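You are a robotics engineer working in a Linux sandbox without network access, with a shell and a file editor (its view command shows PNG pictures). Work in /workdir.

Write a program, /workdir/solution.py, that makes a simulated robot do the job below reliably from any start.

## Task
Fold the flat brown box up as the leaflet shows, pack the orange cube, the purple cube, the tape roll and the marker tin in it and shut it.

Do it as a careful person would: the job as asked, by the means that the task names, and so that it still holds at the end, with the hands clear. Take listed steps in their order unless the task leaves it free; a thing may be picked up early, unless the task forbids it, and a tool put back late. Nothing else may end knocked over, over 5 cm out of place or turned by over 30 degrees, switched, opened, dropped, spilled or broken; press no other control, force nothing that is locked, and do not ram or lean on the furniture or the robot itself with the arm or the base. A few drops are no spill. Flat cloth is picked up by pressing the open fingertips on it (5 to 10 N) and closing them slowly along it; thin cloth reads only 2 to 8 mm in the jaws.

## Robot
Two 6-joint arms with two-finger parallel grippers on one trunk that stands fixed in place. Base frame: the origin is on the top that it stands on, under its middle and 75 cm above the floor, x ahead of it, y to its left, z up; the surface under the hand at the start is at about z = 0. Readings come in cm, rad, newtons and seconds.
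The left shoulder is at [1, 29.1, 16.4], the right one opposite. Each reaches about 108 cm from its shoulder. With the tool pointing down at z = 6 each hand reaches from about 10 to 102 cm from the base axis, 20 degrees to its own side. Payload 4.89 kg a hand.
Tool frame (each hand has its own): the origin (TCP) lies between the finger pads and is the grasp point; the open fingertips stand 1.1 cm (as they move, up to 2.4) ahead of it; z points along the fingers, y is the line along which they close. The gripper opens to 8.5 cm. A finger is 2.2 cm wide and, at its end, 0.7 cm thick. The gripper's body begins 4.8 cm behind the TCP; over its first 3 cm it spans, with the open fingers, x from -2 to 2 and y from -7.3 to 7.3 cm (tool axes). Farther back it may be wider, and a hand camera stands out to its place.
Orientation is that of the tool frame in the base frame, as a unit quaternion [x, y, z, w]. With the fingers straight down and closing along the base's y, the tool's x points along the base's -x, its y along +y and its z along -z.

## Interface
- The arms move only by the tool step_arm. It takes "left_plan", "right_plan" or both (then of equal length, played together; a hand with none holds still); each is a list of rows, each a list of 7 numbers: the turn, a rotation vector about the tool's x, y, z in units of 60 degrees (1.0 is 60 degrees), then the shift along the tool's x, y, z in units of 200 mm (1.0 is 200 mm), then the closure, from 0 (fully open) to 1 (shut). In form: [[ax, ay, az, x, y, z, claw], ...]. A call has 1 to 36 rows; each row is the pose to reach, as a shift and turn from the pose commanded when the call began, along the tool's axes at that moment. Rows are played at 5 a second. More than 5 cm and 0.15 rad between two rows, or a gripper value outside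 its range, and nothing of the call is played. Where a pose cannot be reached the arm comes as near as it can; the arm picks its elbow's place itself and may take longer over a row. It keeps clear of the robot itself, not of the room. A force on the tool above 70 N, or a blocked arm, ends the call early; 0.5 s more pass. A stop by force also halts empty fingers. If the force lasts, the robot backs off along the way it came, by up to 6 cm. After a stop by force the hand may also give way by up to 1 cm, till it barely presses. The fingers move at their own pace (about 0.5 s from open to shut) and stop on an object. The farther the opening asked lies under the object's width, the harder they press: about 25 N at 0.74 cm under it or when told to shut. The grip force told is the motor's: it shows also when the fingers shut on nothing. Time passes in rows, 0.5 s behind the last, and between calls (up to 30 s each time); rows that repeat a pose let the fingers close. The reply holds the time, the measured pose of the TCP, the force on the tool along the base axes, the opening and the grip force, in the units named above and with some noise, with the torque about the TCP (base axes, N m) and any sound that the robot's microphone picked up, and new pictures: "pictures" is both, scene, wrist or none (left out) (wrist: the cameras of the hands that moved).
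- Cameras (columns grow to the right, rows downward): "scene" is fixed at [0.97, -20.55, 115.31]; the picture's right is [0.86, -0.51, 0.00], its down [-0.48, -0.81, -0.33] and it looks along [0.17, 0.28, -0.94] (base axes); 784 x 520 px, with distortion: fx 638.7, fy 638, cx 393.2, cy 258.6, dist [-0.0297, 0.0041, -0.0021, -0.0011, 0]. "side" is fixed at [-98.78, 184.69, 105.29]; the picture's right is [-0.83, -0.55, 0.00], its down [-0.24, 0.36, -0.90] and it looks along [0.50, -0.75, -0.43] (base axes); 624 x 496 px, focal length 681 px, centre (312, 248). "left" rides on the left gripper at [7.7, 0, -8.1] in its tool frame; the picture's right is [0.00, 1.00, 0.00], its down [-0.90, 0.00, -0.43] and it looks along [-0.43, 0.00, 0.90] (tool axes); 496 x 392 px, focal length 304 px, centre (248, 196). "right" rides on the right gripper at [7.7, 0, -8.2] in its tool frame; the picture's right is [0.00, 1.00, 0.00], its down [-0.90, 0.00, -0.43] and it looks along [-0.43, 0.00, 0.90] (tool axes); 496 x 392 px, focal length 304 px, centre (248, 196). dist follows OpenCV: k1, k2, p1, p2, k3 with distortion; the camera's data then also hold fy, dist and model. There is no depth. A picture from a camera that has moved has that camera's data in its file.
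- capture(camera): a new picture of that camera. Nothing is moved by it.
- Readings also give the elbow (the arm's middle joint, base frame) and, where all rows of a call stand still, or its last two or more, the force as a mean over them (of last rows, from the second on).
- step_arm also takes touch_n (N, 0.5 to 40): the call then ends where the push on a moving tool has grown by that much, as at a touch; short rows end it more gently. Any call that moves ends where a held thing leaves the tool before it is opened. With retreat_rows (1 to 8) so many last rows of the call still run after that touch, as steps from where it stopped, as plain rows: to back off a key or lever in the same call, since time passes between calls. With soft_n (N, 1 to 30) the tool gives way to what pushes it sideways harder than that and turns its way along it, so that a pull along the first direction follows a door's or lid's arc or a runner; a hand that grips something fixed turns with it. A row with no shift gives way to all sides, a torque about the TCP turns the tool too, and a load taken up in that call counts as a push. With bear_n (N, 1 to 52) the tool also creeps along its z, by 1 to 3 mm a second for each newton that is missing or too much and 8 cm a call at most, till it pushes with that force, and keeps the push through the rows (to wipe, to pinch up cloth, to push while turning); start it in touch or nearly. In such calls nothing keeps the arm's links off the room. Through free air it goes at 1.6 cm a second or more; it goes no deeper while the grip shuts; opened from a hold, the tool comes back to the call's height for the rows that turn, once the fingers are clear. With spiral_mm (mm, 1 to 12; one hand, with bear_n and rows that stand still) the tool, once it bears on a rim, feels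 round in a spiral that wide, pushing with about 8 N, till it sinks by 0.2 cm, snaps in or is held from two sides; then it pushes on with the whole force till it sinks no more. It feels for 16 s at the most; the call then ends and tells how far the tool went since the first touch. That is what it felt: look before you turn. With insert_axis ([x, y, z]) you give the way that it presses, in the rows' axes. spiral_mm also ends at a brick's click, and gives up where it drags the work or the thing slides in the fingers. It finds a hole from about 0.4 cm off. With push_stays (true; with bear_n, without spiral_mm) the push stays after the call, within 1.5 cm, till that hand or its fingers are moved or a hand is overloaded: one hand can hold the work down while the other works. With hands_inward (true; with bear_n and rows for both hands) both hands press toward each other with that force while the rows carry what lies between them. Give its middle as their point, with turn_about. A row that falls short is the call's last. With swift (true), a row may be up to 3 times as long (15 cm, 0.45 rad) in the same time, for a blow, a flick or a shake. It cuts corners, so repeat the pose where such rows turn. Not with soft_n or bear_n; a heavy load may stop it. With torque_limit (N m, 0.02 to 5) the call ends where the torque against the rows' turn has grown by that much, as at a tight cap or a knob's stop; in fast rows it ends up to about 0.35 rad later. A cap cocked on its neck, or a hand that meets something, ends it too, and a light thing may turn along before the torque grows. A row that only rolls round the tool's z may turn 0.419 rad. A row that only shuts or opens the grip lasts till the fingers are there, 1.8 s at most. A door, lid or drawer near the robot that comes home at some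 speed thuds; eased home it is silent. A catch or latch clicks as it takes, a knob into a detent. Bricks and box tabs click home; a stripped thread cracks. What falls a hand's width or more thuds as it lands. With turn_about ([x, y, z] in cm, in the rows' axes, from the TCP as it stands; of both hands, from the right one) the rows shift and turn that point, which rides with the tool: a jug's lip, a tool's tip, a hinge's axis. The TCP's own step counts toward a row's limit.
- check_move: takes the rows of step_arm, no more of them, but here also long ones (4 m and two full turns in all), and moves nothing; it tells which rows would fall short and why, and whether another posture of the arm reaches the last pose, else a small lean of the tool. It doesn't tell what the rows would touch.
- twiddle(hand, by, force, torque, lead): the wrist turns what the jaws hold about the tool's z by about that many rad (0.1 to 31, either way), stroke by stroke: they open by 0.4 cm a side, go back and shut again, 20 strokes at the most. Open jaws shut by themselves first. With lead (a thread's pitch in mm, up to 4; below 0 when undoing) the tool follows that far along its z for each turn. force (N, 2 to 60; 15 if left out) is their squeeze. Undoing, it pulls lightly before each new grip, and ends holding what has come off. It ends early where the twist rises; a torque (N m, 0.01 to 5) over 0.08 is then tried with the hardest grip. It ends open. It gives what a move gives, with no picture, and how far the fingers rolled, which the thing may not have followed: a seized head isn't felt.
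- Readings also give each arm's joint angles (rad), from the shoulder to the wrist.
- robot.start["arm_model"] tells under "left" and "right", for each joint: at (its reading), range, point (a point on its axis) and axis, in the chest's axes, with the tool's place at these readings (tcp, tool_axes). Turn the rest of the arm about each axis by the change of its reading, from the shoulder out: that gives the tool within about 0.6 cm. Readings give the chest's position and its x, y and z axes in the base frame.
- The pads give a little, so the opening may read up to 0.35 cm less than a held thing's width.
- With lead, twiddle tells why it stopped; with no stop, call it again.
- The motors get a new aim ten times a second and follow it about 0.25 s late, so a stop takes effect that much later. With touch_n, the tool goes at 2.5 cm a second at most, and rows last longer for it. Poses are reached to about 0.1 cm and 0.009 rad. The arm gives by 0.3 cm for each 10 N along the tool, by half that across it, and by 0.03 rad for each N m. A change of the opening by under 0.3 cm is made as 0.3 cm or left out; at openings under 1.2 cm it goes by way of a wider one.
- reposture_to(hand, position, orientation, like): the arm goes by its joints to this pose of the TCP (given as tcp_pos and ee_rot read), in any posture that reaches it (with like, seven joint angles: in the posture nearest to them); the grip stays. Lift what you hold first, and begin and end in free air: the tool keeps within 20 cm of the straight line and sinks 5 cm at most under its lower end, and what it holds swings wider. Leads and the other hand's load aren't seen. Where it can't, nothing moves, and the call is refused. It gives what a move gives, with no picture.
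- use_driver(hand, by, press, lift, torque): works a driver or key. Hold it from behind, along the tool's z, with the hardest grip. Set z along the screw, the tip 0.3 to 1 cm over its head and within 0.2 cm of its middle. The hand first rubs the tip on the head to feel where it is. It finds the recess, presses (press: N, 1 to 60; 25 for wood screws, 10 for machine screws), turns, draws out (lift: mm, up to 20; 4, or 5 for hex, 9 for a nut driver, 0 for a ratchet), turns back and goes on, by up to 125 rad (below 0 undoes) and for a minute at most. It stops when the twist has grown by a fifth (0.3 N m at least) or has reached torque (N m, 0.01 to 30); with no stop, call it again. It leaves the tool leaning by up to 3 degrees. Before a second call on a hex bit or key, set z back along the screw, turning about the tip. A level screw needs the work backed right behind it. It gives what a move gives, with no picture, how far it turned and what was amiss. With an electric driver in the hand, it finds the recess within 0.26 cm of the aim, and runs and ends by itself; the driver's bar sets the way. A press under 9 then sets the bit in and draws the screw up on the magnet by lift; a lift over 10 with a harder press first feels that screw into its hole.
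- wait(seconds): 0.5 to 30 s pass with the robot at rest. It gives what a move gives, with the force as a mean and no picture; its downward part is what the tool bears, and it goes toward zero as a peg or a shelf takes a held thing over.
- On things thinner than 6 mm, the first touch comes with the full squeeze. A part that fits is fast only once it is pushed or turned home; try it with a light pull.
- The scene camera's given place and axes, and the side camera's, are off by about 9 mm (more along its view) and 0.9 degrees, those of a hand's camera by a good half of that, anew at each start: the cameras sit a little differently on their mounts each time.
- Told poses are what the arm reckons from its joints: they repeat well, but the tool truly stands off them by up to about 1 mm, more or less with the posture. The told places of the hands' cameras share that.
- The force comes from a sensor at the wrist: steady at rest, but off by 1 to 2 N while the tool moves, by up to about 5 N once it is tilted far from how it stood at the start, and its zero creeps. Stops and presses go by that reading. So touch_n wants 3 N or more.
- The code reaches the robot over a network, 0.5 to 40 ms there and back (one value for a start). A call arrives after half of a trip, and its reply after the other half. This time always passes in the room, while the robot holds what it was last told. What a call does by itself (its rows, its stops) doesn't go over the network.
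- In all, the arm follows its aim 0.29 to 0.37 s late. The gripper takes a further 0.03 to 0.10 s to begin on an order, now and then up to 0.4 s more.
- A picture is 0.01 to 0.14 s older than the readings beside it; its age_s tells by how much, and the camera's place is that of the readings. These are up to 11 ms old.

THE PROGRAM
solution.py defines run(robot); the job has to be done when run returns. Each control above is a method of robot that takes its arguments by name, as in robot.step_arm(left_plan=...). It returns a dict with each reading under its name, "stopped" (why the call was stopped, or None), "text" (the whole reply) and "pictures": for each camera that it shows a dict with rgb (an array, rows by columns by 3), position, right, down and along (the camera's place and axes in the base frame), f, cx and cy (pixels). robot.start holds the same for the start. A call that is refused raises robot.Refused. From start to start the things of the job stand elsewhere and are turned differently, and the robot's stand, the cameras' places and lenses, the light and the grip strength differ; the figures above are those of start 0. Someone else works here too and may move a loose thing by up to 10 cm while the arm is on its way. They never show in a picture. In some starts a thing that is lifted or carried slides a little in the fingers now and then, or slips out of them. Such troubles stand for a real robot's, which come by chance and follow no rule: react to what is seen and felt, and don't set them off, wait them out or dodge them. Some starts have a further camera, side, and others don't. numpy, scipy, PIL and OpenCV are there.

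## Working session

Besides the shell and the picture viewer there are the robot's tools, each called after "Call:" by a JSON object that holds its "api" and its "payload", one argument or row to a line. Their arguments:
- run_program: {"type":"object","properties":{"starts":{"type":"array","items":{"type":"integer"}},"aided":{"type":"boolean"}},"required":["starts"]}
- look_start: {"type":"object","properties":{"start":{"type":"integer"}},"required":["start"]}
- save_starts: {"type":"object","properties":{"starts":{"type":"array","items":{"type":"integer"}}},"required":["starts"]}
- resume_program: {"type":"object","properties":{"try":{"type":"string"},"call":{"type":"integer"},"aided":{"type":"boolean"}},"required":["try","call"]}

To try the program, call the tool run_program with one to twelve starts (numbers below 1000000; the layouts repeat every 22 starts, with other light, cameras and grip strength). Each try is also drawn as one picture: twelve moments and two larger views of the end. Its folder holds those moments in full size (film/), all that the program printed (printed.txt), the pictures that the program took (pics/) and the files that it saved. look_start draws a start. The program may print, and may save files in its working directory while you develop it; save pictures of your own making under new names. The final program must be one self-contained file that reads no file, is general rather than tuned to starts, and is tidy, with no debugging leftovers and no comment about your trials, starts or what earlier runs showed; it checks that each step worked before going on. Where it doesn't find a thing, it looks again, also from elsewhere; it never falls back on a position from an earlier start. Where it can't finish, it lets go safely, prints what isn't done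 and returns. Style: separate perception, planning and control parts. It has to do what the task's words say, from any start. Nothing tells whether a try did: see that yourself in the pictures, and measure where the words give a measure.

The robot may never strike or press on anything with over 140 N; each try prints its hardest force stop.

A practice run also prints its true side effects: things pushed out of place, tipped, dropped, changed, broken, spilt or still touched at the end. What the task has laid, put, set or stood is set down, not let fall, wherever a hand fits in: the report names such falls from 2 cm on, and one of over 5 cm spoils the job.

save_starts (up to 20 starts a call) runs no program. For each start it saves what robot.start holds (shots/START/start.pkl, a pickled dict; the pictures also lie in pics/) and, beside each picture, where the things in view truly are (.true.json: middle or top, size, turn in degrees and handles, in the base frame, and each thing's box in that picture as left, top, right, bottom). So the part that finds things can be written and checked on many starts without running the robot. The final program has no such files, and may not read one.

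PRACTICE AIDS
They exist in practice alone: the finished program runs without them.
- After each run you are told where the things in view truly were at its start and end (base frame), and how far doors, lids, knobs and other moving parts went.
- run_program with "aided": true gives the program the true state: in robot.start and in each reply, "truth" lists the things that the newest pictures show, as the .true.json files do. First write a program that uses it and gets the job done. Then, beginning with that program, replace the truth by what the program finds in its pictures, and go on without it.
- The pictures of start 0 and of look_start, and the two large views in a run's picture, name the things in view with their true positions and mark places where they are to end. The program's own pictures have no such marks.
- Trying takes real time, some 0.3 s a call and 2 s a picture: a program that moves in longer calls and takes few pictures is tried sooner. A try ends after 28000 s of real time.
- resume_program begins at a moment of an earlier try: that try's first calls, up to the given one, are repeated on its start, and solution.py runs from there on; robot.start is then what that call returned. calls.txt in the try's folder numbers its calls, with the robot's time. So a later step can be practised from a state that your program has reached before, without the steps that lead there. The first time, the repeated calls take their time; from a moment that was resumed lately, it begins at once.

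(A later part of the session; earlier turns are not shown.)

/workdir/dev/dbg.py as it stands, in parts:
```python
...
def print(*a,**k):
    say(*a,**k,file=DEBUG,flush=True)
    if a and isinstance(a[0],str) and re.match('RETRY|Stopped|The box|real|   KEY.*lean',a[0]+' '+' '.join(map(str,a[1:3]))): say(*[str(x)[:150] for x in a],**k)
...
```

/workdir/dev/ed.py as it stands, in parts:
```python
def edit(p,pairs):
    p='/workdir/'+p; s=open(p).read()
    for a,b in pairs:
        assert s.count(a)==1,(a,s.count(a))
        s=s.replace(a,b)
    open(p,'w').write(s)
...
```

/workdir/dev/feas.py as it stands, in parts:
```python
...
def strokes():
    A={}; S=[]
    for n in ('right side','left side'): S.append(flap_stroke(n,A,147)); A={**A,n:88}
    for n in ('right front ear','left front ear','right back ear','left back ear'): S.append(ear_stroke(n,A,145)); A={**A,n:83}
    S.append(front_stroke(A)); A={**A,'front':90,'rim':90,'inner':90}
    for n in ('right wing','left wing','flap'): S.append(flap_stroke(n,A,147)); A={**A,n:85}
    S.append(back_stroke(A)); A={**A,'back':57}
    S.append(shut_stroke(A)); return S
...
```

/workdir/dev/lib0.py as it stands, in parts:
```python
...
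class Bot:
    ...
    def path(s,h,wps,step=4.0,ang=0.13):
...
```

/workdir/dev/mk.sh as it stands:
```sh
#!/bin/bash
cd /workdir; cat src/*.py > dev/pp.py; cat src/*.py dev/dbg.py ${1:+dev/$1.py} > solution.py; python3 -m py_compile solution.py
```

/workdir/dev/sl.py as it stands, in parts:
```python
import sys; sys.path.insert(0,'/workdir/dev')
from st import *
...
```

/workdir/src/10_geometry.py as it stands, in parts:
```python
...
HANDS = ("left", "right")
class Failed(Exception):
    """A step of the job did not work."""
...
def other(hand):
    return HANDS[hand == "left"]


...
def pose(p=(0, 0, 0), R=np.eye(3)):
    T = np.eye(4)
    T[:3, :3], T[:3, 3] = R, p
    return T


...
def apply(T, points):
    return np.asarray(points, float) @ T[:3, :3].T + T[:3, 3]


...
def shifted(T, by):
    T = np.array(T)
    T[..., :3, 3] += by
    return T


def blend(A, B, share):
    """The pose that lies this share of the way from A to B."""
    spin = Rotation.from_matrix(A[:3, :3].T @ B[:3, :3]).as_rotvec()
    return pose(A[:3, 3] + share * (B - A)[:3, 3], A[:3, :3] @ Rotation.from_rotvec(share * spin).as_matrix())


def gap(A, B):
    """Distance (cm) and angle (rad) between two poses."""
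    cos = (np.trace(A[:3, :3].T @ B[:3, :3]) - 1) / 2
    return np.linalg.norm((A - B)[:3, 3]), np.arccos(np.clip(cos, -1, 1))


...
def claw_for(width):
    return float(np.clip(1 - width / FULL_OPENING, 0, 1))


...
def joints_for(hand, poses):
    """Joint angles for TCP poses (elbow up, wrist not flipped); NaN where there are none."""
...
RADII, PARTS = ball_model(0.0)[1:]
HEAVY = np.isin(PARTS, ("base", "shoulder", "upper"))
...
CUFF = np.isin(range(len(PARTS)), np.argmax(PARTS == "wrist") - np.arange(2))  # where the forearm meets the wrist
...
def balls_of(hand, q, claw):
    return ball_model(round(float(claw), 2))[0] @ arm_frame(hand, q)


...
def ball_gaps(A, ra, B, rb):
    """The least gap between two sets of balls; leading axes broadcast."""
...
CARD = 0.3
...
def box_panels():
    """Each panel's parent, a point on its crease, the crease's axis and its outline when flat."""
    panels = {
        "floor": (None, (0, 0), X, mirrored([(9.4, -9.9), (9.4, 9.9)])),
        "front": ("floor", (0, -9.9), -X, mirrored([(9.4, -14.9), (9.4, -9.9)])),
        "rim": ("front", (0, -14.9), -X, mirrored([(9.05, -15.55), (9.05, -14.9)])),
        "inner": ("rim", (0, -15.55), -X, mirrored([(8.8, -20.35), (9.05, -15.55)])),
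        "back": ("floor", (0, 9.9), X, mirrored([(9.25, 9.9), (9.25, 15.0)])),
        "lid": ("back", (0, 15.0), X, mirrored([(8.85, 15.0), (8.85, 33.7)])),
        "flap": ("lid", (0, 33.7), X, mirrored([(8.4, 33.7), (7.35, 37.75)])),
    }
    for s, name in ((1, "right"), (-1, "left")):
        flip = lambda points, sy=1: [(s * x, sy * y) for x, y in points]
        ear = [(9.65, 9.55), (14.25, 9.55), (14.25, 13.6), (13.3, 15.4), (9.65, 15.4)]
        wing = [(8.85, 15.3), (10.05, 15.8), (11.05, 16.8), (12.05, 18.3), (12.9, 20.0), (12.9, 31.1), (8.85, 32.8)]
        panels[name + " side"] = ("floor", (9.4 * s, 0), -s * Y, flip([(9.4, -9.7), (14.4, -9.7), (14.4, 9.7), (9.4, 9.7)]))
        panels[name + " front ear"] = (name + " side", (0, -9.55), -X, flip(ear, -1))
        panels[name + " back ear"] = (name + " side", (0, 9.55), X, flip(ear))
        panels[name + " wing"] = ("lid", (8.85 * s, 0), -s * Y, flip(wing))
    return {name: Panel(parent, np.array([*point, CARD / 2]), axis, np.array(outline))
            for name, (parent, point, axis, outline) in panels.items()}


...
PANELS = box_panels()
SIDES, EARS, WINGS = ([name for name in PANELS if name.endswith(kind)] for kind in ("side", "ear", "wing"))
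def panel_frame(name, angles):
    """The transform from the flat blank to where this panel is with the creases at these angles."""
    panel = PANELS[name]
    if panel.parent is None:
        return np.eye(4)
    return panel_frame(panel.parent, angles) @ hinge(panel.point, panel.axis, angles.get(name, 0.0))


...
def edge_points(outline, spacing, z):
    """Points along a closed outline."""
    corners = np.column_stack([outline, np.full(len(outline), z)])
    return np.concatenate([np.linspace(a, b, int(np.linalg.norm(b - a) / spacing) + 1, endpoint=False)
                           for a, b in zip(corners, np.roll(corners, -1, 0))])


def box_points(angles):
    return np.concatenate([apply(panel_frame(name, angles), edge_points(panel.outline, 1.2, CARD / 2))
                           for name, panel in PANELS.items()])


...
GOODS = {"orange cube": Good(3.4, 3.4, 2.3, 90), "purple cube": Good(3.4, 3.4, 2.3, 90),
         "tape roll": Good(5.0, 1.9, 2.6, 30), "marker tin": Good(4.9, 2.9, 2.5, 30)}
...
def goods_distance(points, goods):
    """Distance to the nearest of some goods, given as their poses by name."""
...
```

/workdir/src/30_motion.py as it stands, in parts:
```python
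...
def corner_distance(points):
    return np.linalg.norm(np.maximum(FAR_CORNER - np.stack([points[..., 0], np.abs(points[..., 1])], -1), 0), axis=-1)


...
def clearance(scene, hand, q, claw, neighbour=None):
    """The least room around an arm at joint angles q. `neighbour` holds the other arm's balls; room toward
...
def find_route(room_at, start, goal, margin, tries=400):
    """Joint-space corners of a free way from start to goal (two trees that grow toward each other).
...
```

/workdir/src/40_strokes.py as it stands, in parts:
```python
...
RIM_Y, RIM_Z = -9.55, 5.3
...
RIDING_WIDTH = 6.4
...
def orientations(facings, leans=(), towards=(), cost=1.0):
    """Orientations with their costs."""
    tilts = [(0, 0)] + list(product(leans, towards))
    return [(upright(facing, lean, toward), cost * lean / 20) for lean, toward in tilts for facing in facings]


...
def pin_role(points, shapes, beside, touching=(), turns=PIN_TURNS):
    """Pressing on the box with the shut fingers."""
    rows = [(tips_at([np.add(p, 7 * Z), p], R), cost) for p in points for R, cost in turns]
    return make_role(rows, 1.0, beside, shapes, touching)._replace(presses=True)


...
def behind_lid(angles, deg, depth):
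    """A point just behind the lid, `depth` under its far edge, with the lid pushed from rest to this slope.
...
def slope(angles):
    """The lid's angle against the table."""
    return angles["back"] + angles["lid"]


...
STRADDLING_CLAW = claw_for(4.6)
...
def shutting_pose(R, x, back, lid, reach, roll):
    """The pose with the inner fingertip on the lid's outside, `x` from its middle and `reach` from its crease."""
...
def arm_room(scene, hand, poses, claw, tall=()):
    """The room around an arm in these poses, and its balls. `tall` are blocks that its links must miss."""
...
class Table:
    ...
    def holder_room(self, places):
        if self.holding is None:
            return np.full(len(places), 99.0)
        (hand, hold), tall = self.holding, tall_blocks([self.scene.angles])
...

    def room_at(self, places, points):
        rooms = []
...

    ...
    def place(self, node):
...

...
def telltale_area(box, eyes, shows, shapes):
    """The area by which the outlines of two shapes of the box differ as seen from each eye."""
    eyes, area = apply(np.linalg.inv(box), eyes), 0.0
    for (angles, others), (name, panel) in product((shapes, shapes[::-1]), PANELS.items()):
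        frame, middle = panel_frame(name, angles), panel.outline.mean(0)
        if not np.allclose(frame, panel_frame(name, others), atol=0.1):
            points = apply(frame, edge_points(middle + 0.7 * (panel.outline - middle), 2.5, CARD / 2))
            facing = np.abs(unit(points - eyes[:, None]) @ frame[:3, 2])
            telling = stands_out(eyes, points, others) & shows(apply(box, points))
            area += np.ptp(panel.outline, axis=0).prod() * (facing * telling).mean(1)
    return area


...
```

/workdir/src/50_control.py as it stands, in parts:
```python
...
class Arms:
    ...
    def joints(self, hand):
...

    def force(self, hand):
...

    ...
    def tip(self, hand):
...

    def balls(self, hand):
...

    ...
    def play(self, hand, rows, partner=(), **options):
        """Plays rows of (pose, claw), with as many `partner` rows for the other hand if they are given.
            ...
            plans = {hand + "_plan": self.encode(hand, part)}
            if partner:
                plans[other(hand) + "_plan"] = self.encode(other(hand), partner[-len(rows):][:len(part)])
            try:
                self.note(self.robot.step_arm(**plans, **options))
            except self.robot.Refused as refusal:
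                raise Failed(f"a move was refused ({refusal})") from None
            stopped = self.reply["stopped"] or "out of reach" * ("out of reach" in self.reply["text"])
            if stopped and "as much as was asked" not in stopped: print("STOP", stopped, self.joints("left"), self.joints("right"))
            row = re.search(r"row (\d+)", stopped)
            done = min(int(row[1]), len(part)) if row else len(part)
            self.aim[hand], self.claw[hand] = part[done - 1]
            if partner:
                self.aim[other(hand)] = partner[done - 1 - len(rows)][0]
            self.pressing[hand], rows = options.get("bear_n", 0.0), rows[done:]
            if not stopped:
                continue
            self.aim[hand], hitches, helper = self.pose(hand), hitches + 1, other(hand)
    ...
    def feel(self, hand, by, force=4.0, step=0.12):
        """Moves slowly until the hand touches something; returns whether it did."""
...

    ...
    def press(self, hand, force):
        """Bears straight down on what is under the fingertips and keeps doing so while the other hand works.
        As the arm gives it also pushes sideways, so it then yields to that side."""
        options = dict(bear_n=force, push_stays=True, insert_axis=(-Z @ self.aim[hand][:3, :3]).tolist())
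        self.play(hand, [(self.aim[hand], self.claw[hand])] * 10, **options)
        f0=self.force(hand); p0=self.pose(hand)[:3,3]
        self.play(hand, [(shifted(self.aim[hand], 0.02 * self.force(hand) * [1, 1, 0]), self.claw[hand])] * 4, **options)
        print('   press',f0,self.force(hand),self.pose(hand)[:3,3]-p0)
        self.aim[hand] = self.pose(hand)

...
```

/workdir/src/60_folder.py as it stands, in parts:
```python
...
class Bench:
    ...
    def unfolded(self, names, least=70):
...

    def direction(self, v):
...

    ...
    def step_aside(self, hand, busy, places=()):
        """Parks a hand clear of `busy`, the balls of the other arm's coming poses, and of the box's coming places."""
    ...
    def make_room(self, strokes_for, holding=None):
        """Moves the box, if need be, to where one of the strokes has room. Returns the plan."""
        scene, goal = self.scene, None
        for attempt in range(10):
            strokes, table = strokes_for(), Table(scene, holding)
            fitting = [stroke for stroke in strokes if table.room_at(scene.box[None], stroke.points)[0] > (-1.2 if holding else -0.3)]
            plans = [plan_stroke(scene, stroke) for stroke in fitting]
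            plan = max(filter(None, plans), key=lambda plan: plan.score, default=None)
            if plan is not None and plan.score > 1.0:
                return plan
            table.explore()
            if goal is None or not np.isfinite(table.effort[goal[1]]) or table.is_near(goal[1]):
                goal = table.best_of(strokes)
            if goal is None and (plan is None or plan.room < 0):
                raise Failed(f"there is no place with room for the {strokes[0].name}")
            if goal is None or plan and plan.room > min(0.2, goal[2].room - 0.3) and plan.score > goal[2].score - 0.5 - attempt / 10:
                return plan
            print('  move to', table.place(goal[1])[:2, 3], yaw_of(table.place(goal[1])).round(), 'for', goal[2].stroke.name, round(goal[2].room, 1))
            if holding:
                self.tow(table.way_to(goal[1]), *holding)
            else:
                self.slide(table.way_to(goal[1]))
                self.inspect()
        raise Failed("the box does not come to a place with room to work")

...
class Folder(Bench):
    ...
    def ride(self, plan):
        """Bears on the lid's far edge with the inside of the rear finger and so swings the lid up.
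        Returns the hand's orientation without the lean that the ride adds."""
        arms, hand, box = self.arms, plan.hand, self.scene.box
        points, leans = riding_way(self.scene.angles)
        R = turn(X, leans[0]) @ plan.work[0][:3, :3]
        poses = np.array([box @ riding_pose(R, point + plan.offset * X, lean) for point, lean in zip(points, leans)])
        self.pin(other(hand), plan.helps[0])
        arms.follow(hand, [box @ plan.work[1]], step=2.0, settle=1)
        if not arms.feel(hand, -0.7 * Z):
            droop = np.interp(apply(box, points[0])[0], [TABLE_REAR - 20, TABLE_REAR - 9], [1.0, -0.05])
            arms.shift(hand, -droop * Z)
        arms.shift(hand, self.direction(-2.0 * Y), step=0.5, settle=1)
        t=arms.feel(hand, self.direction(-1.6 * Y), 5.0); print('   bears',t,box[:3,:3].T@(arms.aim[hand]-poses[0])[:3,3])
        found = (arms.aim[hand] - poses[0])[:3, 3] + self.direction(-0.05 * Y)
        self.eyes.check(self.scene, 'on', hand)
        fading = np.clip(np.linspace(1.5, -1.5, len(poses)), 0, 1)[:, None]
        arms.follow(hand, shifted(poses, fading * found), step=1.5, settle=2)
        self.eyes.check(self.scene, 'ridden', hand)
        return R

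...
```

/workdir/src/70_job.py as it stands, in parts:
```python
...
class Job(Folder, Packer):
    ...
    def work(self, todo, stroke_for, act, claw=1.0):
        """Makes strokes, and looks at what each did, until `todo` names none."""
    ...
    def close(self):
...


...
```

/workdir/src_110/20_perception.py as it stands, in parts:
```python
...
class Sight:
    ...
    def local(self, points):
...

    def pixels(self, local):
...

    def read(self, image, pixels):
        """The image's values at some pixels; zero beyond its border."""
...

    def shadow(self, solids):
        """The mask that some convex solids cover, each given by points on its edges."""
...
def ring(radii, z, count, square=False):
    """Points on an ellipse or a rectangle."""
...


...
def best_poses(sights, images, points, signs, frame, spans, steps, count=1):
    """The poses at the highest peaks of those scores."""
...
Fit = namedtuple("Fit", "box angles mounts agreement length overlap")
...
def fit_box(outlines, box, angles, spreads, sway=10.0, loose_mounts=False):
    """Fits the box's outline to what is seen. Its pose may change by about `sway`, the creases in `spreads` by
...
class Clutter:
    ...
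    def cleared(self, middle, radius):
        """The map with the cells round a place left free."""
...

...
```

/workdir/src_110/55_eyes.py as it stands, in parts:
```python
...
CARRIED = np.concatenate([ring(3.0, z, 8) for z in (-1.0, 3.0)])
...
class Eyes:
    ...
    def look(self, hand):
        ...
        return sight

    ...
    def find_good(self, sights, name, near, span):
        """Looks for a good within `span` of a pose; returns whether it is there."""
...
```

```bash
cd /workdir && awk 'length>120 && !/print\(/ {print FILENAME":"FNR": "$0}' src/*.py; cat dev/ed.py
```

```text
src/10_geometry.py:195: GUARD = RADII + 2.0 * HEAVY + 1.3 * CUFF + 0.5 * np.isin(PARTS, ("upper", "wrist"))  # what the robot keeps from its own links
src/10_geometry.py:264:         panels[name + " side"] = ("floor", (9.4 * s, 0), -s * Y, flip([(9.4, -9.7), (14.4, -9.7), (14.4, 9.7), (9.4, 9.7)]))
src/10_geometry.py:355:         aside, above = np.hypot(offset[..., 0], offset[..., 1]) - GOODS[name].radius, offset[..., 2] - GOODS[name].height
src/20_perception.py:124:     "marker tin on the table": pattern([ring(1.8, 2.9, 16), ring(1.0, 2.9, 16)], [ring(2.45, 2.9, 24)], plain_and_pale, 0.73),
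src/20_perception.py:134:         scores[:, k] += sight.read(image, sight.pixels(turned + (offsets @ sight.pose[:3, :3]).astype(np.float32))) @ signs
src/20_perception.py:151:     soft = lambda cm: [cv2.GaussianBlur(image, (0, 0), cm * sight.f / sight.pose[2, 3]) for sight, image in zip(sights, images)]
src/20_perception.py:153:         fine = best_poses(sights, soft(steps[0] / 4), points, signs, rough, np.minimum(spans, steps), np.divide(steps, 5))[0]
src/20_perception.py:154:         values = np.array([sight.read(image, sight.pixels(sight.local(apply(fine, points)))) for sight, image in zip(sights, images)])
src/20_perception.py:165: SLABS = {name: np.concatenate([edge_points(panel.outline, 3.0, z) for z in (0, CARD)]) for name, panel in PANELS.items()}
src/20_perception.py:196:     points = starts[edge] + sides[edge] * ((np.arange(len(edge)) - (np.cumsum(counts) - counts)[edge] + 0.5) / counts[edge])[:, None]
src/20_perception.py:216:         mounts = {hand: pose(m[:3], Rotation.from_rotvec(rad * m[3:]).as_matrix()) for hand, m in zip(HANDS, x[-12:].reshape(2, 6))}
src/20_perception.py:223:             creases = [about(apply(frames[name], PANELS[name].point)) @ frames[name][:3, :3] @ PANELS[name].axis for name in names]
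src/20_perception.py:236:     return Fit(placed, bent, mounts, (np.abs(misfits) < 0.35).sum() / max(len(misfits), 1), len(misfits) / 2, overlap / max(card, 1))
src/20_perception.py:241:     points = np.concatenate([apply(panel_frame(name, angles), edge_points(middle + share * (panel.outline - middle), 5.0, CARD))
src/30_motion.py:30:         distance = np.minimum.reduce([self.clutter.distance(points), goods_distance(points, self.goods), corner_distance(points)])
src/30_motion.py:98:         target = start + rng.uniform() * (goal - start) + rng.normal(0, 0.25 + 0.5 * k / tries, 6) * [1, 1, 1, 1, 0.6, 2]
src/40_strokes.py:97:         work = make_role([(tips_at(tips, R), cost + abs(offset) / 20) for R, cost in orientations(along, (10,), along, 2)])
src/40_strokes.py:138:         press = pin_role([(-1.2 * x, RIM_Y, RIM_Z)], (), (3,), turns=orientations(range(0, 360, 45), (10,), (0, 180), 2))
src/40_strokes.py:178:     return np.array([behind_lid(angles, *both) for both in zip(degs, depths)]), np.interp(degs, [end - 40, end], [10, 25])
src/40_strokes.py:199: LID_GRIPS = [(x, R, cost + abs(x) / 3) for x in (0, -2, 2) for R, cost in orientations((0, 180), (10, 20), (0, 180), 0.6)]
src/40_strokes.py:255:     """Poses above a good in these places, at it, and halfway. The wrist leans about the line on which the fingers close."""
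src/40_strokes.py:288: TUCKING = [(68, 22, -1.0, 0), (46, 40, -1.0, 0), (50, 35, 1.3, 0), (73, 36, 3.2, 0), (78, 38, 3.5, 0), (78, 38, 3.5, 58),
src/40_strokes.py:328:         poses = [*standing_way(R, x, angles)[[0, 1, 3, -1]], *(shutting_pose(R, x, *stage) for stage in [*TUCKING[-4:], SHUTTING[-1]])]
src/40_strokes.py:330:     pin = pin_role([(share * x, RIM_Y, RIM_Z) for share in (1, 0.3, -0.5)], shapes[:8], range(8), ["front", "rim", "inner", *EARS])
src/40_strokes.py:444:         return np.concatenate([arm_room(self.scene, hand, part @ hold, 1.0, [(part @ T, half) for T, half in tall])[0] - 0.7
src/40_strokes.py:477:             rooms[rooms > -2] = np.minimum(rooms[rooms > -2], self.holder_room(np.array([*map(self.place, np.argwhere(rooms > -2))])))
src/40_strokes.py:497:         penalty = 0.5 * np.maximum(2.0 - rooms, 0) + 0.01 * self.effort + 0.1 * np.maximum(12 - self.XS, 0)[:, None, None]
src/40_strokes.py:535:         stops = [self.scene.box] + [self.place(np.unravel_index(n, self.effort.shape)) for n in numbers[-2::-1] or numbers]
src/40_strokes.py:540:                 line = np.array([blend(stops[i], stops[j], s) for s in np.linspace(0, 1, int(distance + 15 * angle) + 2)])
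src/50_control.py:121:         self.play(hand, [(shifted(self.aim[hand], 0.02 * self.force(hand) * [1, 1, 0]), self.claw[hand])] * 4, **options)
src/50_control.py:141:         way = next(filter(None, (find_route(rule, start, end, margin) for rule, margin in rules if rule(end) > 0)), None)
src/55_eyes.py:18:         sight.hidden |= sight.shadow([apply(self.arms.pose(each), CARRIED) for each in HANDS if self.arms.carrying[each]])
src/55_eyes.py:30:         fit = max((fit_box(outlines, box, scene.angles, {}, loose_mounts=True) for box in boxes), key=lambda fit: fit.overlap)
src/55_eyes.py:55:             fits = [(fit_box(outlines, box, angles, {**slack(angles), **watched}), angles) for box in boxes for angles in shapes]
src/55_eyes.py:94:                 scene.goods[name], scene.clutter = found, scene.clutter.cleared(found[:3, 3], GOODS[name].width / 2 + 2.2)
src/55_eyes.py:100:     return {name: 4.0 for name, panel in PANELS.items() if name != "rim" and (angles[name] or "ear" in name and angles[panel.parent])}
src/60_folder.py:40:         rooms = [ball_gaps(balls, GUARD, each, GUARD) for each in [*np.reshape(busy, (-1, len(RADII), 3)), arms.balls(other(hand))]]
src/60_folder.py:41:         rooms += [clearance(replace(self.scene, box=box), hand, parking, arms.claw[hand]) for box in [self.scene.box, *places]]
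src/60_folder.py:69:         goals = {plan.hand: (self.scene.box @ plan.work[0], claw), other(plan.hand): (self.scene.box @ plan.helps[0][0], 1.0)}
src/60_folder.py:70:         apart = lambda hand: ball_gaps(balls_of(hand, joints_for(hand, goals[hand][0]), 1.0), GUARD, self.arms.balls(other(hand)), GUARD)
src/60_folder.py:108:             nearest = sorted(HANDS, key=lambda hand: np.linalg.norm((arms.tip(hand) - points.mean(0))[:2]))[attempt == 0]
src/60_folder.py:117:         points = [box_points(angles)[::6]] + [apply(panel_frame(name, angles), edge_points(PANELS[name].outline, 1.5, 0))
src/60_folder.py:184:             fitting = [stroke for stroke in strokes if table.room_at(scene.box[None], stroke.points)[0] > (-1.2 if holding else -0.3)]
src/60_folder.py:194:             if goal is None or plan and plan.room > min(0.2, goal[2].room - 0.3) and plan.score > goal[2].score - 0.5 - attempt / 10:
src/60_folder.py:303:         arc = [(x, -10.2 + 3.4 * sin - 0.5 * cos, 5.6 + 3.0 * cos + 0.3 * sin) for cos, sin, _ in map(heading, range(15, 96, 10))]
src/60_folder.py:440:             pushing = [self.scene.box @ at_tip(wing_point(sign, R, deg), R) for deg in reached + shares * (end - reached)]
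src/60_folder.py:515:         if not self.eyes.find_good([self.eyes.look(hand)], name, planned, 1.5) or gap(planned, scene.goods[name])[1] > 0.3:
src/70_job.py:83:         self.work(lambda: self.unfolded(WINGS, SLACK_WING), stroke_for, self.fold_back_and_wings, claw_for(RIDING_WIDTH))
src/70_job.py:108:         self.work(lambda: ["shut"] * bool(self.unfolded(["back"], 75) or slope(self.scene.angles) < 172), shut_stroke, self.shut, STRADDLING_CLAW)
def edit(p,pairs):
    p='/workdir/'+p; s=open(p).read()
    for a,b in pairs:
        assert s.count(a)==1,(a,s.count(a))
        s=s.replace(a,b)
    open(p,'w').write(s)
def between(p,a,b,new):
    p='/workdir/'+p; s=open(p).read(); assert s.count(a)==1,(a,s.count(a)); i=s.index(a); j=s.index(b,i+1) if b else len(s)
    open(p,'w').write(s[:i]+new+s[j:])
```

```bash
cd /workdir && rm -rf src_pre111 && cp -r src src_pre111 && cat > /tmp/t1.py <<'EOF'
import sys; sys.path.insert(0,'/workdir/dev')
from ed import *
edit('src/10_geometry.py',[
('''GUARD = RADII + 2.0 * HEAVY + 1.3 * CUFF + 0.5 * np.isin(PARTS, ("upper", "wrist"))  # what the robot keeps from its own links
GIRTH = RADII + 1.8 * (PARTS == "fore")  # what the furniture has to keep from them
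BULK = GIRTH + 2.7 * HEAVY  # and the box
''','''# The balls' radii as they count toward the robot's own links, toward the furniture and toward the box.
GUARD = RADII + 2.0 * HEAVY + 1.3 * CUFF + 0.5 * np.isin(PARTS, ("upper", "wrist"))
GIRTH = RADII + 1.8 * (PARTS == "fore")
BULK = GIRTH + 2.7 * HEAVY
'''),
('''        ear = [(9.65, 9.55)''','''        side = [(9.4, -9.7), (14.4, -9.7), (14.4, 9.7), (9.4, 9.7)]
        ear = [(9.65, 9.55)'''),
('''flip([(9.4, -9.7), (14.4, -9.7), (14.4, 9.7), (9.4, 9.7)]))''','''flip(side))'''),
('''        aside, above = np.hypot(offset[..., 0], offset[..., 1]) - GOODS[name].radius, offset[..., 2] - GOODS[name].height
''','''        aside = np.hypot(offset[..., 0], offset[..., 1]) - GOODS[name].radius
        above = offset[..., 2] - GOODS[name].height
'''),
])
edit('src/20_perception.py',[
('''[ring(2.45, 2.9, 24)], plain_and_pale, 0.73),''','''[ring(2.45, 2.9, 24)],
                                       plain_and_pale, 0.73),'''),
('''        scores[:, k] += sight.read(image, sight.pixels(turned + (offsets @ sight.pose[:3, :3]).astype(np.float32))) @ signs
''','''        placed = turned + (offsets @ sight.pose[:3, :3]).astype(np.float32)
        scores[:, k] += sight.read(image, sight.pixels(placed)) @ signs
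'''),
('''    soft = lambda cm: [cv2.GaussianBlur(image, (0, 0), cm * sight.f / sight.pose[2, 3]) for sight, image in zip(sights, images)]
    for rough in best_poses(sights, soft(steps[0] / 4), points, signs, frame, spans, steps, 3):
        fine = best_poses(sights, soft(steps[0] / 4), points, signs, rough, np.minimum(spans, steps), np.divide(steps, 5))[0]
        values = np.array([sight.read(image, sight.pixels(sight.local(apply(fine, points)))) for sight, image in zip(sights, images)])
''','''    soft = [cv2.GaussianBlur(image, (0, 0), steps[0] / 4 * sight.f / sight.pose[2, 3])
            for sight, image in zip(sights, images)]
    for rough in best_poses(sights, soft, points, signs, frame, spans, steps, 3):
        fine = best_poses(sights, soft, points, signs, rough, np.minimum(spans, steps), np.divide(steps, 5))[0]
        values = np.array([sight.read(image, sight.pixels(sight.local(apply(fine, points))))
                           for sight, image in zip(sights, images)])
'''),
('''for z in (0, CARD)]) for name, panel in PANELS.items()}''','''for z in (0, CARD)])
         for name, panel in PANELS.items()}'''),
('''    points = starts[edge] + sides[edge] * ((np.arange(len(edge)) - (np.cumsum(counts) - counts)[edge] + 0.5) / counts[edge])[:, None]
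''','''    shares = (np.arange(len(edge)) - (np.cumsum(counts) - counts)[edge] + 0.5) / counts[edge]
    points = starts[edge] + sides[edge] * shares[:, None]
'''),
('''.as_matrix()) for hand, m in zip(HANDS, x[-12:].reshape(2, 6))}''','''.as_matrix())
                  for hand, m in zip(HANDS, x[-12:].reshape(2, 6))}'''),
('''@ PANELS[name].axis for name in names]''','''@ PANELS[name].axis
                       for name in names]'''),
('''    return Fit(placed, bent, mounts, (np.abs(misfits) < 0.35).sum() / max(len(misfits), 1), len(misfits) / 2, overlap / max(card, 1))
''','''    agreement = (np.abs(misfits) < 0.35).sum() / max(len(misfits), 1)
    return Fit(placed, bent, mounts, agreement, len(misfits) / 2, overlap / max(card, 1))
'''),
('''    points = np.concatenate([apply(panel_frame(name, angles), edge_points(middle + share * (panel.outline - middle), 5.0, CARD))
                             for name, panel in PANELS.items() for middle in [panel.outline.mean(0)]
                             for share in ((0.85, 0.4) if name in ("floor", "lid") else (0.6,))])
''','''    points = np.concatenate([apply(panel_frame(name, angles), edge_points(shrunk(panel.outline, share), 5.0, CARD))
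                             for name, panel in PANELS.items()
                             for share in ((0.85, 0.4) if name in ("floor", "lid") else (0.6,))])
'''),
])
edit('src/10_geometry.py',[
('''def box_points(angles):''','''def shrunk(outline, share):
    return outline.mean(0) + share * (outline - outline.mean(0))


def box_points(angles):''')])
edit('src/30_motion.py',[
('''goods_distance(points, self.goods), corner_distance(points)])''','''goods_distance(points, self.goods),
                                      corner_distance(points)])'''),
('''        target = start + rng.uniform() * (goal - start) + rng.normal(0, 0.25 + 0.5 * k / tries, 6) * [1, 1, 1, 1, 0.6, 2]
''','''        target = start + rng.uniform() * (goal - start)
        target += rng.normal(0, 0.25 + 0.5 * k / tries, 6) * [1, 1, 1, 1, 0.6, 2]
'''),
])
edit('src/40_strokes.py',[
('''cost + abs(offset) / 20) for R, cost in orientations(along, (10,), along, 2)])''','''cost + abs(offset) / 20)
                          for R, cost in orientations(along, (10,), along, 2)])'''),
('''        press = pin_role([(-1.2 * x, RIM_Y, RIM_Z)], (), (3,), turns=orientations(range(0, 360, 45), (10,), (0, 180), 2))
''','''        press = pin_role([(-1.2 * x, RIM_Y, RIM_Z)], (), (3,),
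                         turns=orientations(range(0, 360, 45), (10,), (0, 180), 2))
'''),
('''    return np.array([behind_lid(angles, *both) for both in zip(degs, depths)]), np.interp(degs, [end - 40, end], [10, 25])
''','''    points = np.array([behind_lid(angles, deg, depth) for deg, depth in zip(degs, depths)])
    return points, np.interp(degs, [end - 40, end], [10, 25])
'''),
('''for x in (0, -2, 2) for R, cost in orientations((0, 180), (10, 20), (0, 180), 0.6)]''','''for x in (0, -2, 2)
             for R, cost in orientations((0, 180), (10, 20), (0, 180), 0.6)]'''),
('''at it, and halfway. The wrist leans about the line on which the fingers close."""''','''at it, and halfway.
    The wrist leans about the line on which the fingers close."""'''),
('''(78, 38, 3.5, 0), (78, 38, 3.5, 58),
           (90, 44,''','''(78, 38, 3.5, 0),
           (78, 38, 3.5, 58), (90, 44,'''),
('''[[0, 1, 3, -1]], *(shutting_pose(''','''[[0, 1, 3, -1]],
                 *(shutting_pose('''),
('''shapes[:8], range(8), ["front", "rim", "inner", *EARS])''','''shapes[:8], range(8),
                   ["front", "rim", "inner", *EARS])'''),
('''        return np.concatenate([arm_room(self.scene, hand, part @ hold, 1.0, [(part @ T, half) for T, half in tall])[0] - 0.7
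                               for part in np.array_split(places, len(places) // 2000 + 1)])
''','''        return np.concatenate([arm_room(self.scene, hand, part @ hold, 1.0, [(part @ T, half) for T, half in tall])[0]
                               for part in np.array_split(places, len(places) // 2000 + 1)]) - 0.7
'''),
('''            rooms[rooms > -2] = np.minimum(rooms[rooms > -2], self.holder_room(np.array([*map(self.place, np.argwhere(rooms > -2))])))
''','''            places = np.array([self.place(node) for node in np.argwhere(rooms > -2)])
            rooms[rooms > -2] = np.minimum(rooms[rooms > -2], self.holder_room(places))
'''),
('''        penalty = 0.5 * np.maximum(2.0 - rooms, 0) + 0.01 * self.effort + 0.1 * np.maximum(12 - self.XS, 0)[:, None, None]
''','''        penalty = 0.5 * np.maximum(2.0 - rooms, 0) + 0.01 * self.effort
        penalty += 0.1 * np.maximum(12 - self.XS, 0)[:, None, None]
'''),
('''        stops = [self.scene.box] + [self.place(np.unravel_index(n, self.effort.shape)) for n in numbers[-2::-1] or numbers]
''','''        stops = [self.scene.box] + [self.place(np.unravel_index(number, self.effort.shape))
                                    for number in numbers[-2::-1] or numbers]
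'''),
('''                line = np.array([blend(stops[i], stops[j], s) for s in np.linspace(0, 1, int(distance + 15 * angle) + 2)])
''','''                shares = np.linspace(0, 1, int(distance + 15 * angle) + 2)
                line = np.array([blend(stops[i], stops[j], share) for share in shares])
'''),
('''        frame, middle = panel_frame(name, angles), panel.outline.mean(0)
''','''        frame = panel_frame(name, angles)
'''),
('''edge_points(middle + 0.7 * (panel.outline - middle), 2.5, CARD / 2)''','''edge_points(shrunk(panel.outline, 0.7), 2.5, CARD / 2)'''),
])
edit('src/50_control.py',[
('''        f0=self.force(hand); p0=self.pose(hand)[:3,3]
        self.play(hand, [(shifted(self.aim[hand], 0.02 * self.force(hand) * [1, 1, 0]), self.claw[hand])] * 4, **options)
        print('   press',f0,self.force(hand),self.pose(hand)[:3,3]-p0)
''','''        yielded = shifted(self.aim[hand], 0.02 * self.force(hand) * [1, 1, 0])
        self.play(hand, [(yielded, self.claw[hand])] * 4, **options)
'''),
('''        way = next(filter(None, (find_route(rule, start, end, margin) for rule, margin in rules if rule(end) > 0)), None)
''','''        ways = (find_route(rule, start, end, margin) for rule, margin in rules if rule(end) > 0)
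        way = next(filter(None, ways), None)
'''),
('''            if stopped and "as much as was asked" not in stopped: print("STOP", stopped, self.joints("left"), self.joints("right"))
''','''            print('STOP', stopped, self.joints("left"), self.joints("right")) if stopped and "as much as was asked" not in stopped else None
'''),
])
edit('src/55_eyes.py',[
('''        sight.hidden |= sight.shadow([apply(self.arms.pose(each), CARRIED) for each in HANDS if self.arms.carrying[each]])
''','''        loads = [apply(self.arms.pose(each), CARRIED) for each in HANDS if self.arms.carrying[each]]
        sight.hidden |= sight.shadow(loads)
'''),
('''        fit = max((fit_box(outlines, box, scene.angles, {}, loose_mounts=True) for box in boxes), key=lambda fit: fit.overlap)
''','''        fits = [fit_box(outlines, box, scene.angles, {}, loose_mounts=True) for box in boxes]
        fit = max(fits, key=lambda fit: fit.overlap)
'''),
('''**watched}), angles) for box in boxes for angles in shapes]''','''**watched}), angles)
                    for box in boxes for angles in shapes]'''),
('''                scene.goods[name], scene.clutter = found, scene.clutter.cleared(found[:3, 3], GOODS[name].width / 2 + 2.2)
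''','''                scene.goods[name] = found
                scene.clutter = scene.clutter.cleared(found[:3, 3], GOODS[name].width / 2 + 2.2)
'''),
('''PANELS.items() if name != "rim" and (angles[name]''','''PANELS.items()
            if name != "rim" and (angles[name]'''),
])
edit('src/60_folder.py',[
('''        rooms = [ball_gaps(balls, GUARD, each, GUARD) for each in [*np.reshape(busy, (-1, len(RADII), 3)), arms.balls(other(hand))]]
        rooms += [clearance(replace(self.scene, box=box), hand, parking, arms.claw[hand]) for box in [self.scene.box, *places]]
''','''        rooms = [ball_gaps(balls, GUARD, each, GUARD)
                 for each in [*np.reshape(busy, (-1, len(RADII), 3)), arms.balls(other(hand))]]
        rooms += [clearance(replace(self.scene, box=box), hand, parking, arms.claw[hand])
                  for box in [self.scene.box, *places]]
'''),
('''        goals = {plan.hand: (self.scene.box @ plan.work[0], claw), other(plan.hand): (self.scene.box @ plan.helps[0][0], 1.0)}
        apart = lambda hand: ball_gaps(balls_of(hand, joints_for(hand, goals[hand][0]), 1.0), GUARD, self.arms.balls(other(hand)), GUARD)
        for first in sorted(HANDS, key=apart, reverse=True):
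''','''        """Takes the worker and its helper to their first poses, beginning with the one whose pose is freer."""
        goals = {plan.hand: (self.scene.box @ plan.work[0], claw),
                 other(plan.hand): (self.scene.box @ plan.helps[0][0], 1.0)}

        def apart(hand):
            there = balls_of(hand, joints_for(hand, goals[hand][0]), 1.0)
            return ball_gaps(there, GUARD, self.arms.balls(other(hand)), GUARD)

        for first in sorted(HANDS, key=apart, reverse=True):
'''),
('''            nearest = sorted(HANDS, key=lambda hand: np.linalg.norm((arms.tip(hand) - points.mean(0))[:2]))[attempt == 0]
            with suppress(Failed):
                self.step_aside(nearest, [np.linspace(points.mean(0), points.mean(0) + 60 * Z, len(RADII))])
''','''            middle = points.mean(0)
            near, far = sorted(HANDS, key=lambda hand: np.linalg.norm((arms.tip(hand) - middle)[:2]))
            with suppress(Failed):
                self.step_aside(near if attempt else far, [np.linspace(middle, middle + 60 * Z, len(RADII))])
'''),
('''        points = [box_points(angles)[::6]] + [apply(panel_frame(name, angles), edge_points(PANELS[name].outline, 1.5, 0))
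                                              for outcome in outcomes[:1] for name in outcome]
''','''        points = [box_points(angles)[::6]]
        points += [apply(panel_frame(name, angles), edge_points(PANELS[name].outline, 1.5, 0)) for name in outcomes[0]]
'''),
('''            fitting = [stroke for stroke in strokes if table.room_at(scene.box[None], stroke.points)[0] > (-1.2 if holding else -0.3)]
''','''            fitting = [stroke for stroke in strokes
                       if table.room_at(scene.box[None], stroke.points)[0] > (-1.2 if holding else -0.3)]
'''),
('''            if goal is None and (plan is None or plan.room < 0):
                raise Failed(f"there is no place with room for the {strokes[0].name}")
            if goal is None or plan and plan.room > min(0.2, goal[2].room - 0.3) and plan.score > goal[2].score - 0.5 - attempt / 10:
                return plan
''','''            if goal is None:
                if plan is None or plan.room < 0:
                    raise Failed(f"there is no place with room for the {strokes[0].name}")
                return plan
            if plan and plan.room > min(0.2, goal[2].room - 0.3) and plan.score > goal[2].score - 0.5 - attempt / 10:
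                return plan
'''),
('''0.3 * sin) for cos, sin, _ in map(heading, range(15, 96, 10))]''','''0.3 * sin)
               for cos, sin, _ in map(heading, range(15, 96, 10))]'''),
('''R) for deg in reached + shares * (end - reached)]''','''R)
                       for deg in reached + shares * (end - reached)]'''),
('''        if not self.eyes.find_good([self.eyes.look(hand)], name, planned, 1.5) or gap(planned, scene.goods[name])[1] > 0.3:
''','''        found = self.eyes.find_good([self.eyes.look(hand)], name, planned, 1.5)
        if not found or gap(planned, scene.goods[name])[1] > 0.3:
'''),
('''        t=arms.feel(hand, self.direction(-1.6 * Y), 5.0); print('   bears',t,box[:3,:3].T@(arms.aim[hand]-poses[0])[:3,3])
''','''        arms.feel(hand, self.direction(-1.6 * Y), 5.0)
        print('   bears',box[:3,:3].T@(arms.aim[hand]-poses[0])[:3,3])
'''),
])
edit('src/70_job.py',[
('''self.fold_back_and_wings, claw_for(RIDING_WIDTH))''','''self.fold_back_and_wings,
                  claw_for(RIDING_WIDTH))'''),
('''        self.work(lambda: ["shut"] * bool(self.unfolded(["back"], 75) or slope(self.scene.angles) < 172), shut_stroke, self.shut, STRADDLING_CLAW)
''','''        is_open = lambda: bool(self.unfolded(["back"], 75) or slope(self.scene.angles) < 172)
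        self.work(lambda: ["shut"] * is_open(), shut_stroke, self.shut, STRADDLING_CLAW)
'''),
])
EOF
python3 /tmp/t1.py && cat > dev/fin.py <<'EOF'
"""src -> tidy final file (argument: output path)."""
import re,sys,glob
s=''.join(open(f).read() for f in sorted(glob.glob('/workdir/src/*.py')))
s='\n'.join(l.rstrip() for l in s.split('\n') if not re.match(r"\s*(print\('|self\.eyes\.check\()",l))
s=re.sub(r'\n{4,}','\n\n\n',s).rstrip('\n')+'\n'
open(sys.argv[1],'w').write(s); compile(s,'final','exec')
print(len(s.split('\n')),'lines; longest',max(map(len,s.split('\n'))))
for l in s.split('\n'):
    if 'print(' in l or len(l)>120: print(l)
EOF
python3 dev/fin.py /tmp/final.py && python3 dev/und.py /tmp/final.py; cat /tmp/kin_a.txt | cut -c1-170 | tail -60; echo ------; cat /tmp/kin_b.txt | cut -c1-170 | tail -60
```

```text
2413 lines; longest 120
            print(f"Stopped, because {error}. Not done:", "; ".join(name for name, _ in steps[done:]))
    print("The box is folded, packed and shut.")
unused globals: ['panel', 'run']
------
1 Rside:r1.8 >(16,18,25)~3.2 Lside:l2.7 RFE:r3.0 >(19,15,5)~1.9 RBE:l3.0 >(18,19,25)~1.9 LFE:r3.0 >(12,14,55)~1.8 LBE:l3.0 inner:r3.0 roll:l3.0 >(21,11,70)~2.1 flap:l3.0 
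```

```bash
cd /workdir && for i in $(seq 1 50); do pgrep -f dev/kin.py >/dev/null || break; sleep 5; done; cat /tmp/kin_a.txt | cut -c1-900; echo ------; cat /tmp/kin_b.txt | cut -c1-900
```

```text
15 >(8,14,-5)~-0.2 Rside:r3.0 >(9,20,80)~0.4 Lside:r1.6 LFE:r3.0 LBE:l2.8 >(7,15,70)~0.4 RFE:r1.7 >(6,18,100)~0.8 RBE:l2.9 >(6,18,90)~1.0 >(17,17,-5)~1.0 inner:r3.0 roll:r2.5 >(15,15,75)~1.4 flap:l3.0 | slack=Lwing >(6,15,75)~0.8 Rwing:l1.0 tow(12,17,-100)~0.4/1.0 Rwing:l2.4 tow(16,20,170)~0.6/5.1 Lwing:l1.5 | orange cube:l2.5 purple cube:r2.4 tape roll:l2.4 marker tin:r1.8 >(17,10,170)~-0.2 shut:r0.6 | 151s
3 Rside:l2.0 >(13,18,75)~1.1 Lside:r2.3 LFE:r3.0 RFE:r2.8 LBE:l1.3 >(14,12,100)~0.9 >(14,11,105)~0.8 RBE:l3.0 inner:r2.0 roll:r3.0 >(30,17,90)~1.0 flap:l3.0 | slack=Lwing >(15,-8,-15)~1.2 Rwing:l1.3 Lwing:l1.6 Rwing:l1.9 | orange cube:r2.2 purple cube:r2.2 tape roll:r2.4 marker tin:r2.5 >(24,17,155)~1.2 shut:r1.4 | 138s
------
1 Rside:r1.8 >(16,18,25)~3.2 Lside:l2.7 RFE:r3.0 >(19,15,5)~1.9 RBE:l3.0 >(18,19,25)~1.9 LFE:r3.0 >(12,14,55)~1.8 LBE:l3.0 inner:r3.0 roll:l3.0 >(21,11,70)~2.1 flap:l3.0 | slack=Lwing >(6,15,75)~0.8 Rwing:l1.0 tow(19,22,125)~0.8/1.0 Lwing:l2.3 tow(17,14,-145)~1.4/1.8 Rwing:l2.4 | orange cube:r2.5 purple cube:l2.6 tape roll:l2.3 marker tin:l2.3 >(19,11,-175)~3.2 shut:r1.5 | 99s
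4 Rside:r2.4 >(14,19,20)~0.6 Lside:l1.7 RFE:r2.3 >(17,22,30)~0.6 LFE:r2.3 >(11,14,-15)~0.2 RBE:l2.8 >(11,17,65)~0.2 LBE:l3.0 inner:r3.0 >(16,15,80)~1.7 roll:l3.0 flap:l2.8 | slack=Lwing >(6,15,75)~0.8 Rwing:l1.0 tow(20,21,115)~0.8/1.0 Lwing:l2.3 tow(14,18,-135)~1.5/1.8 Rwing:l2.4 | orange cube:l2.5 purple cube:l2.5 tape roll:l2.3 marker tin:r1.5 >(22,14,165)~1.0 shut:r1.4 | 156s
```

```bash
cd /workdir && bash dev/mk.sh && python3 dev/und.py dev/pp.py && rm -rf src_111 && cp -r src src_111
```

```text
unused globals: ['panel', 'run']
```

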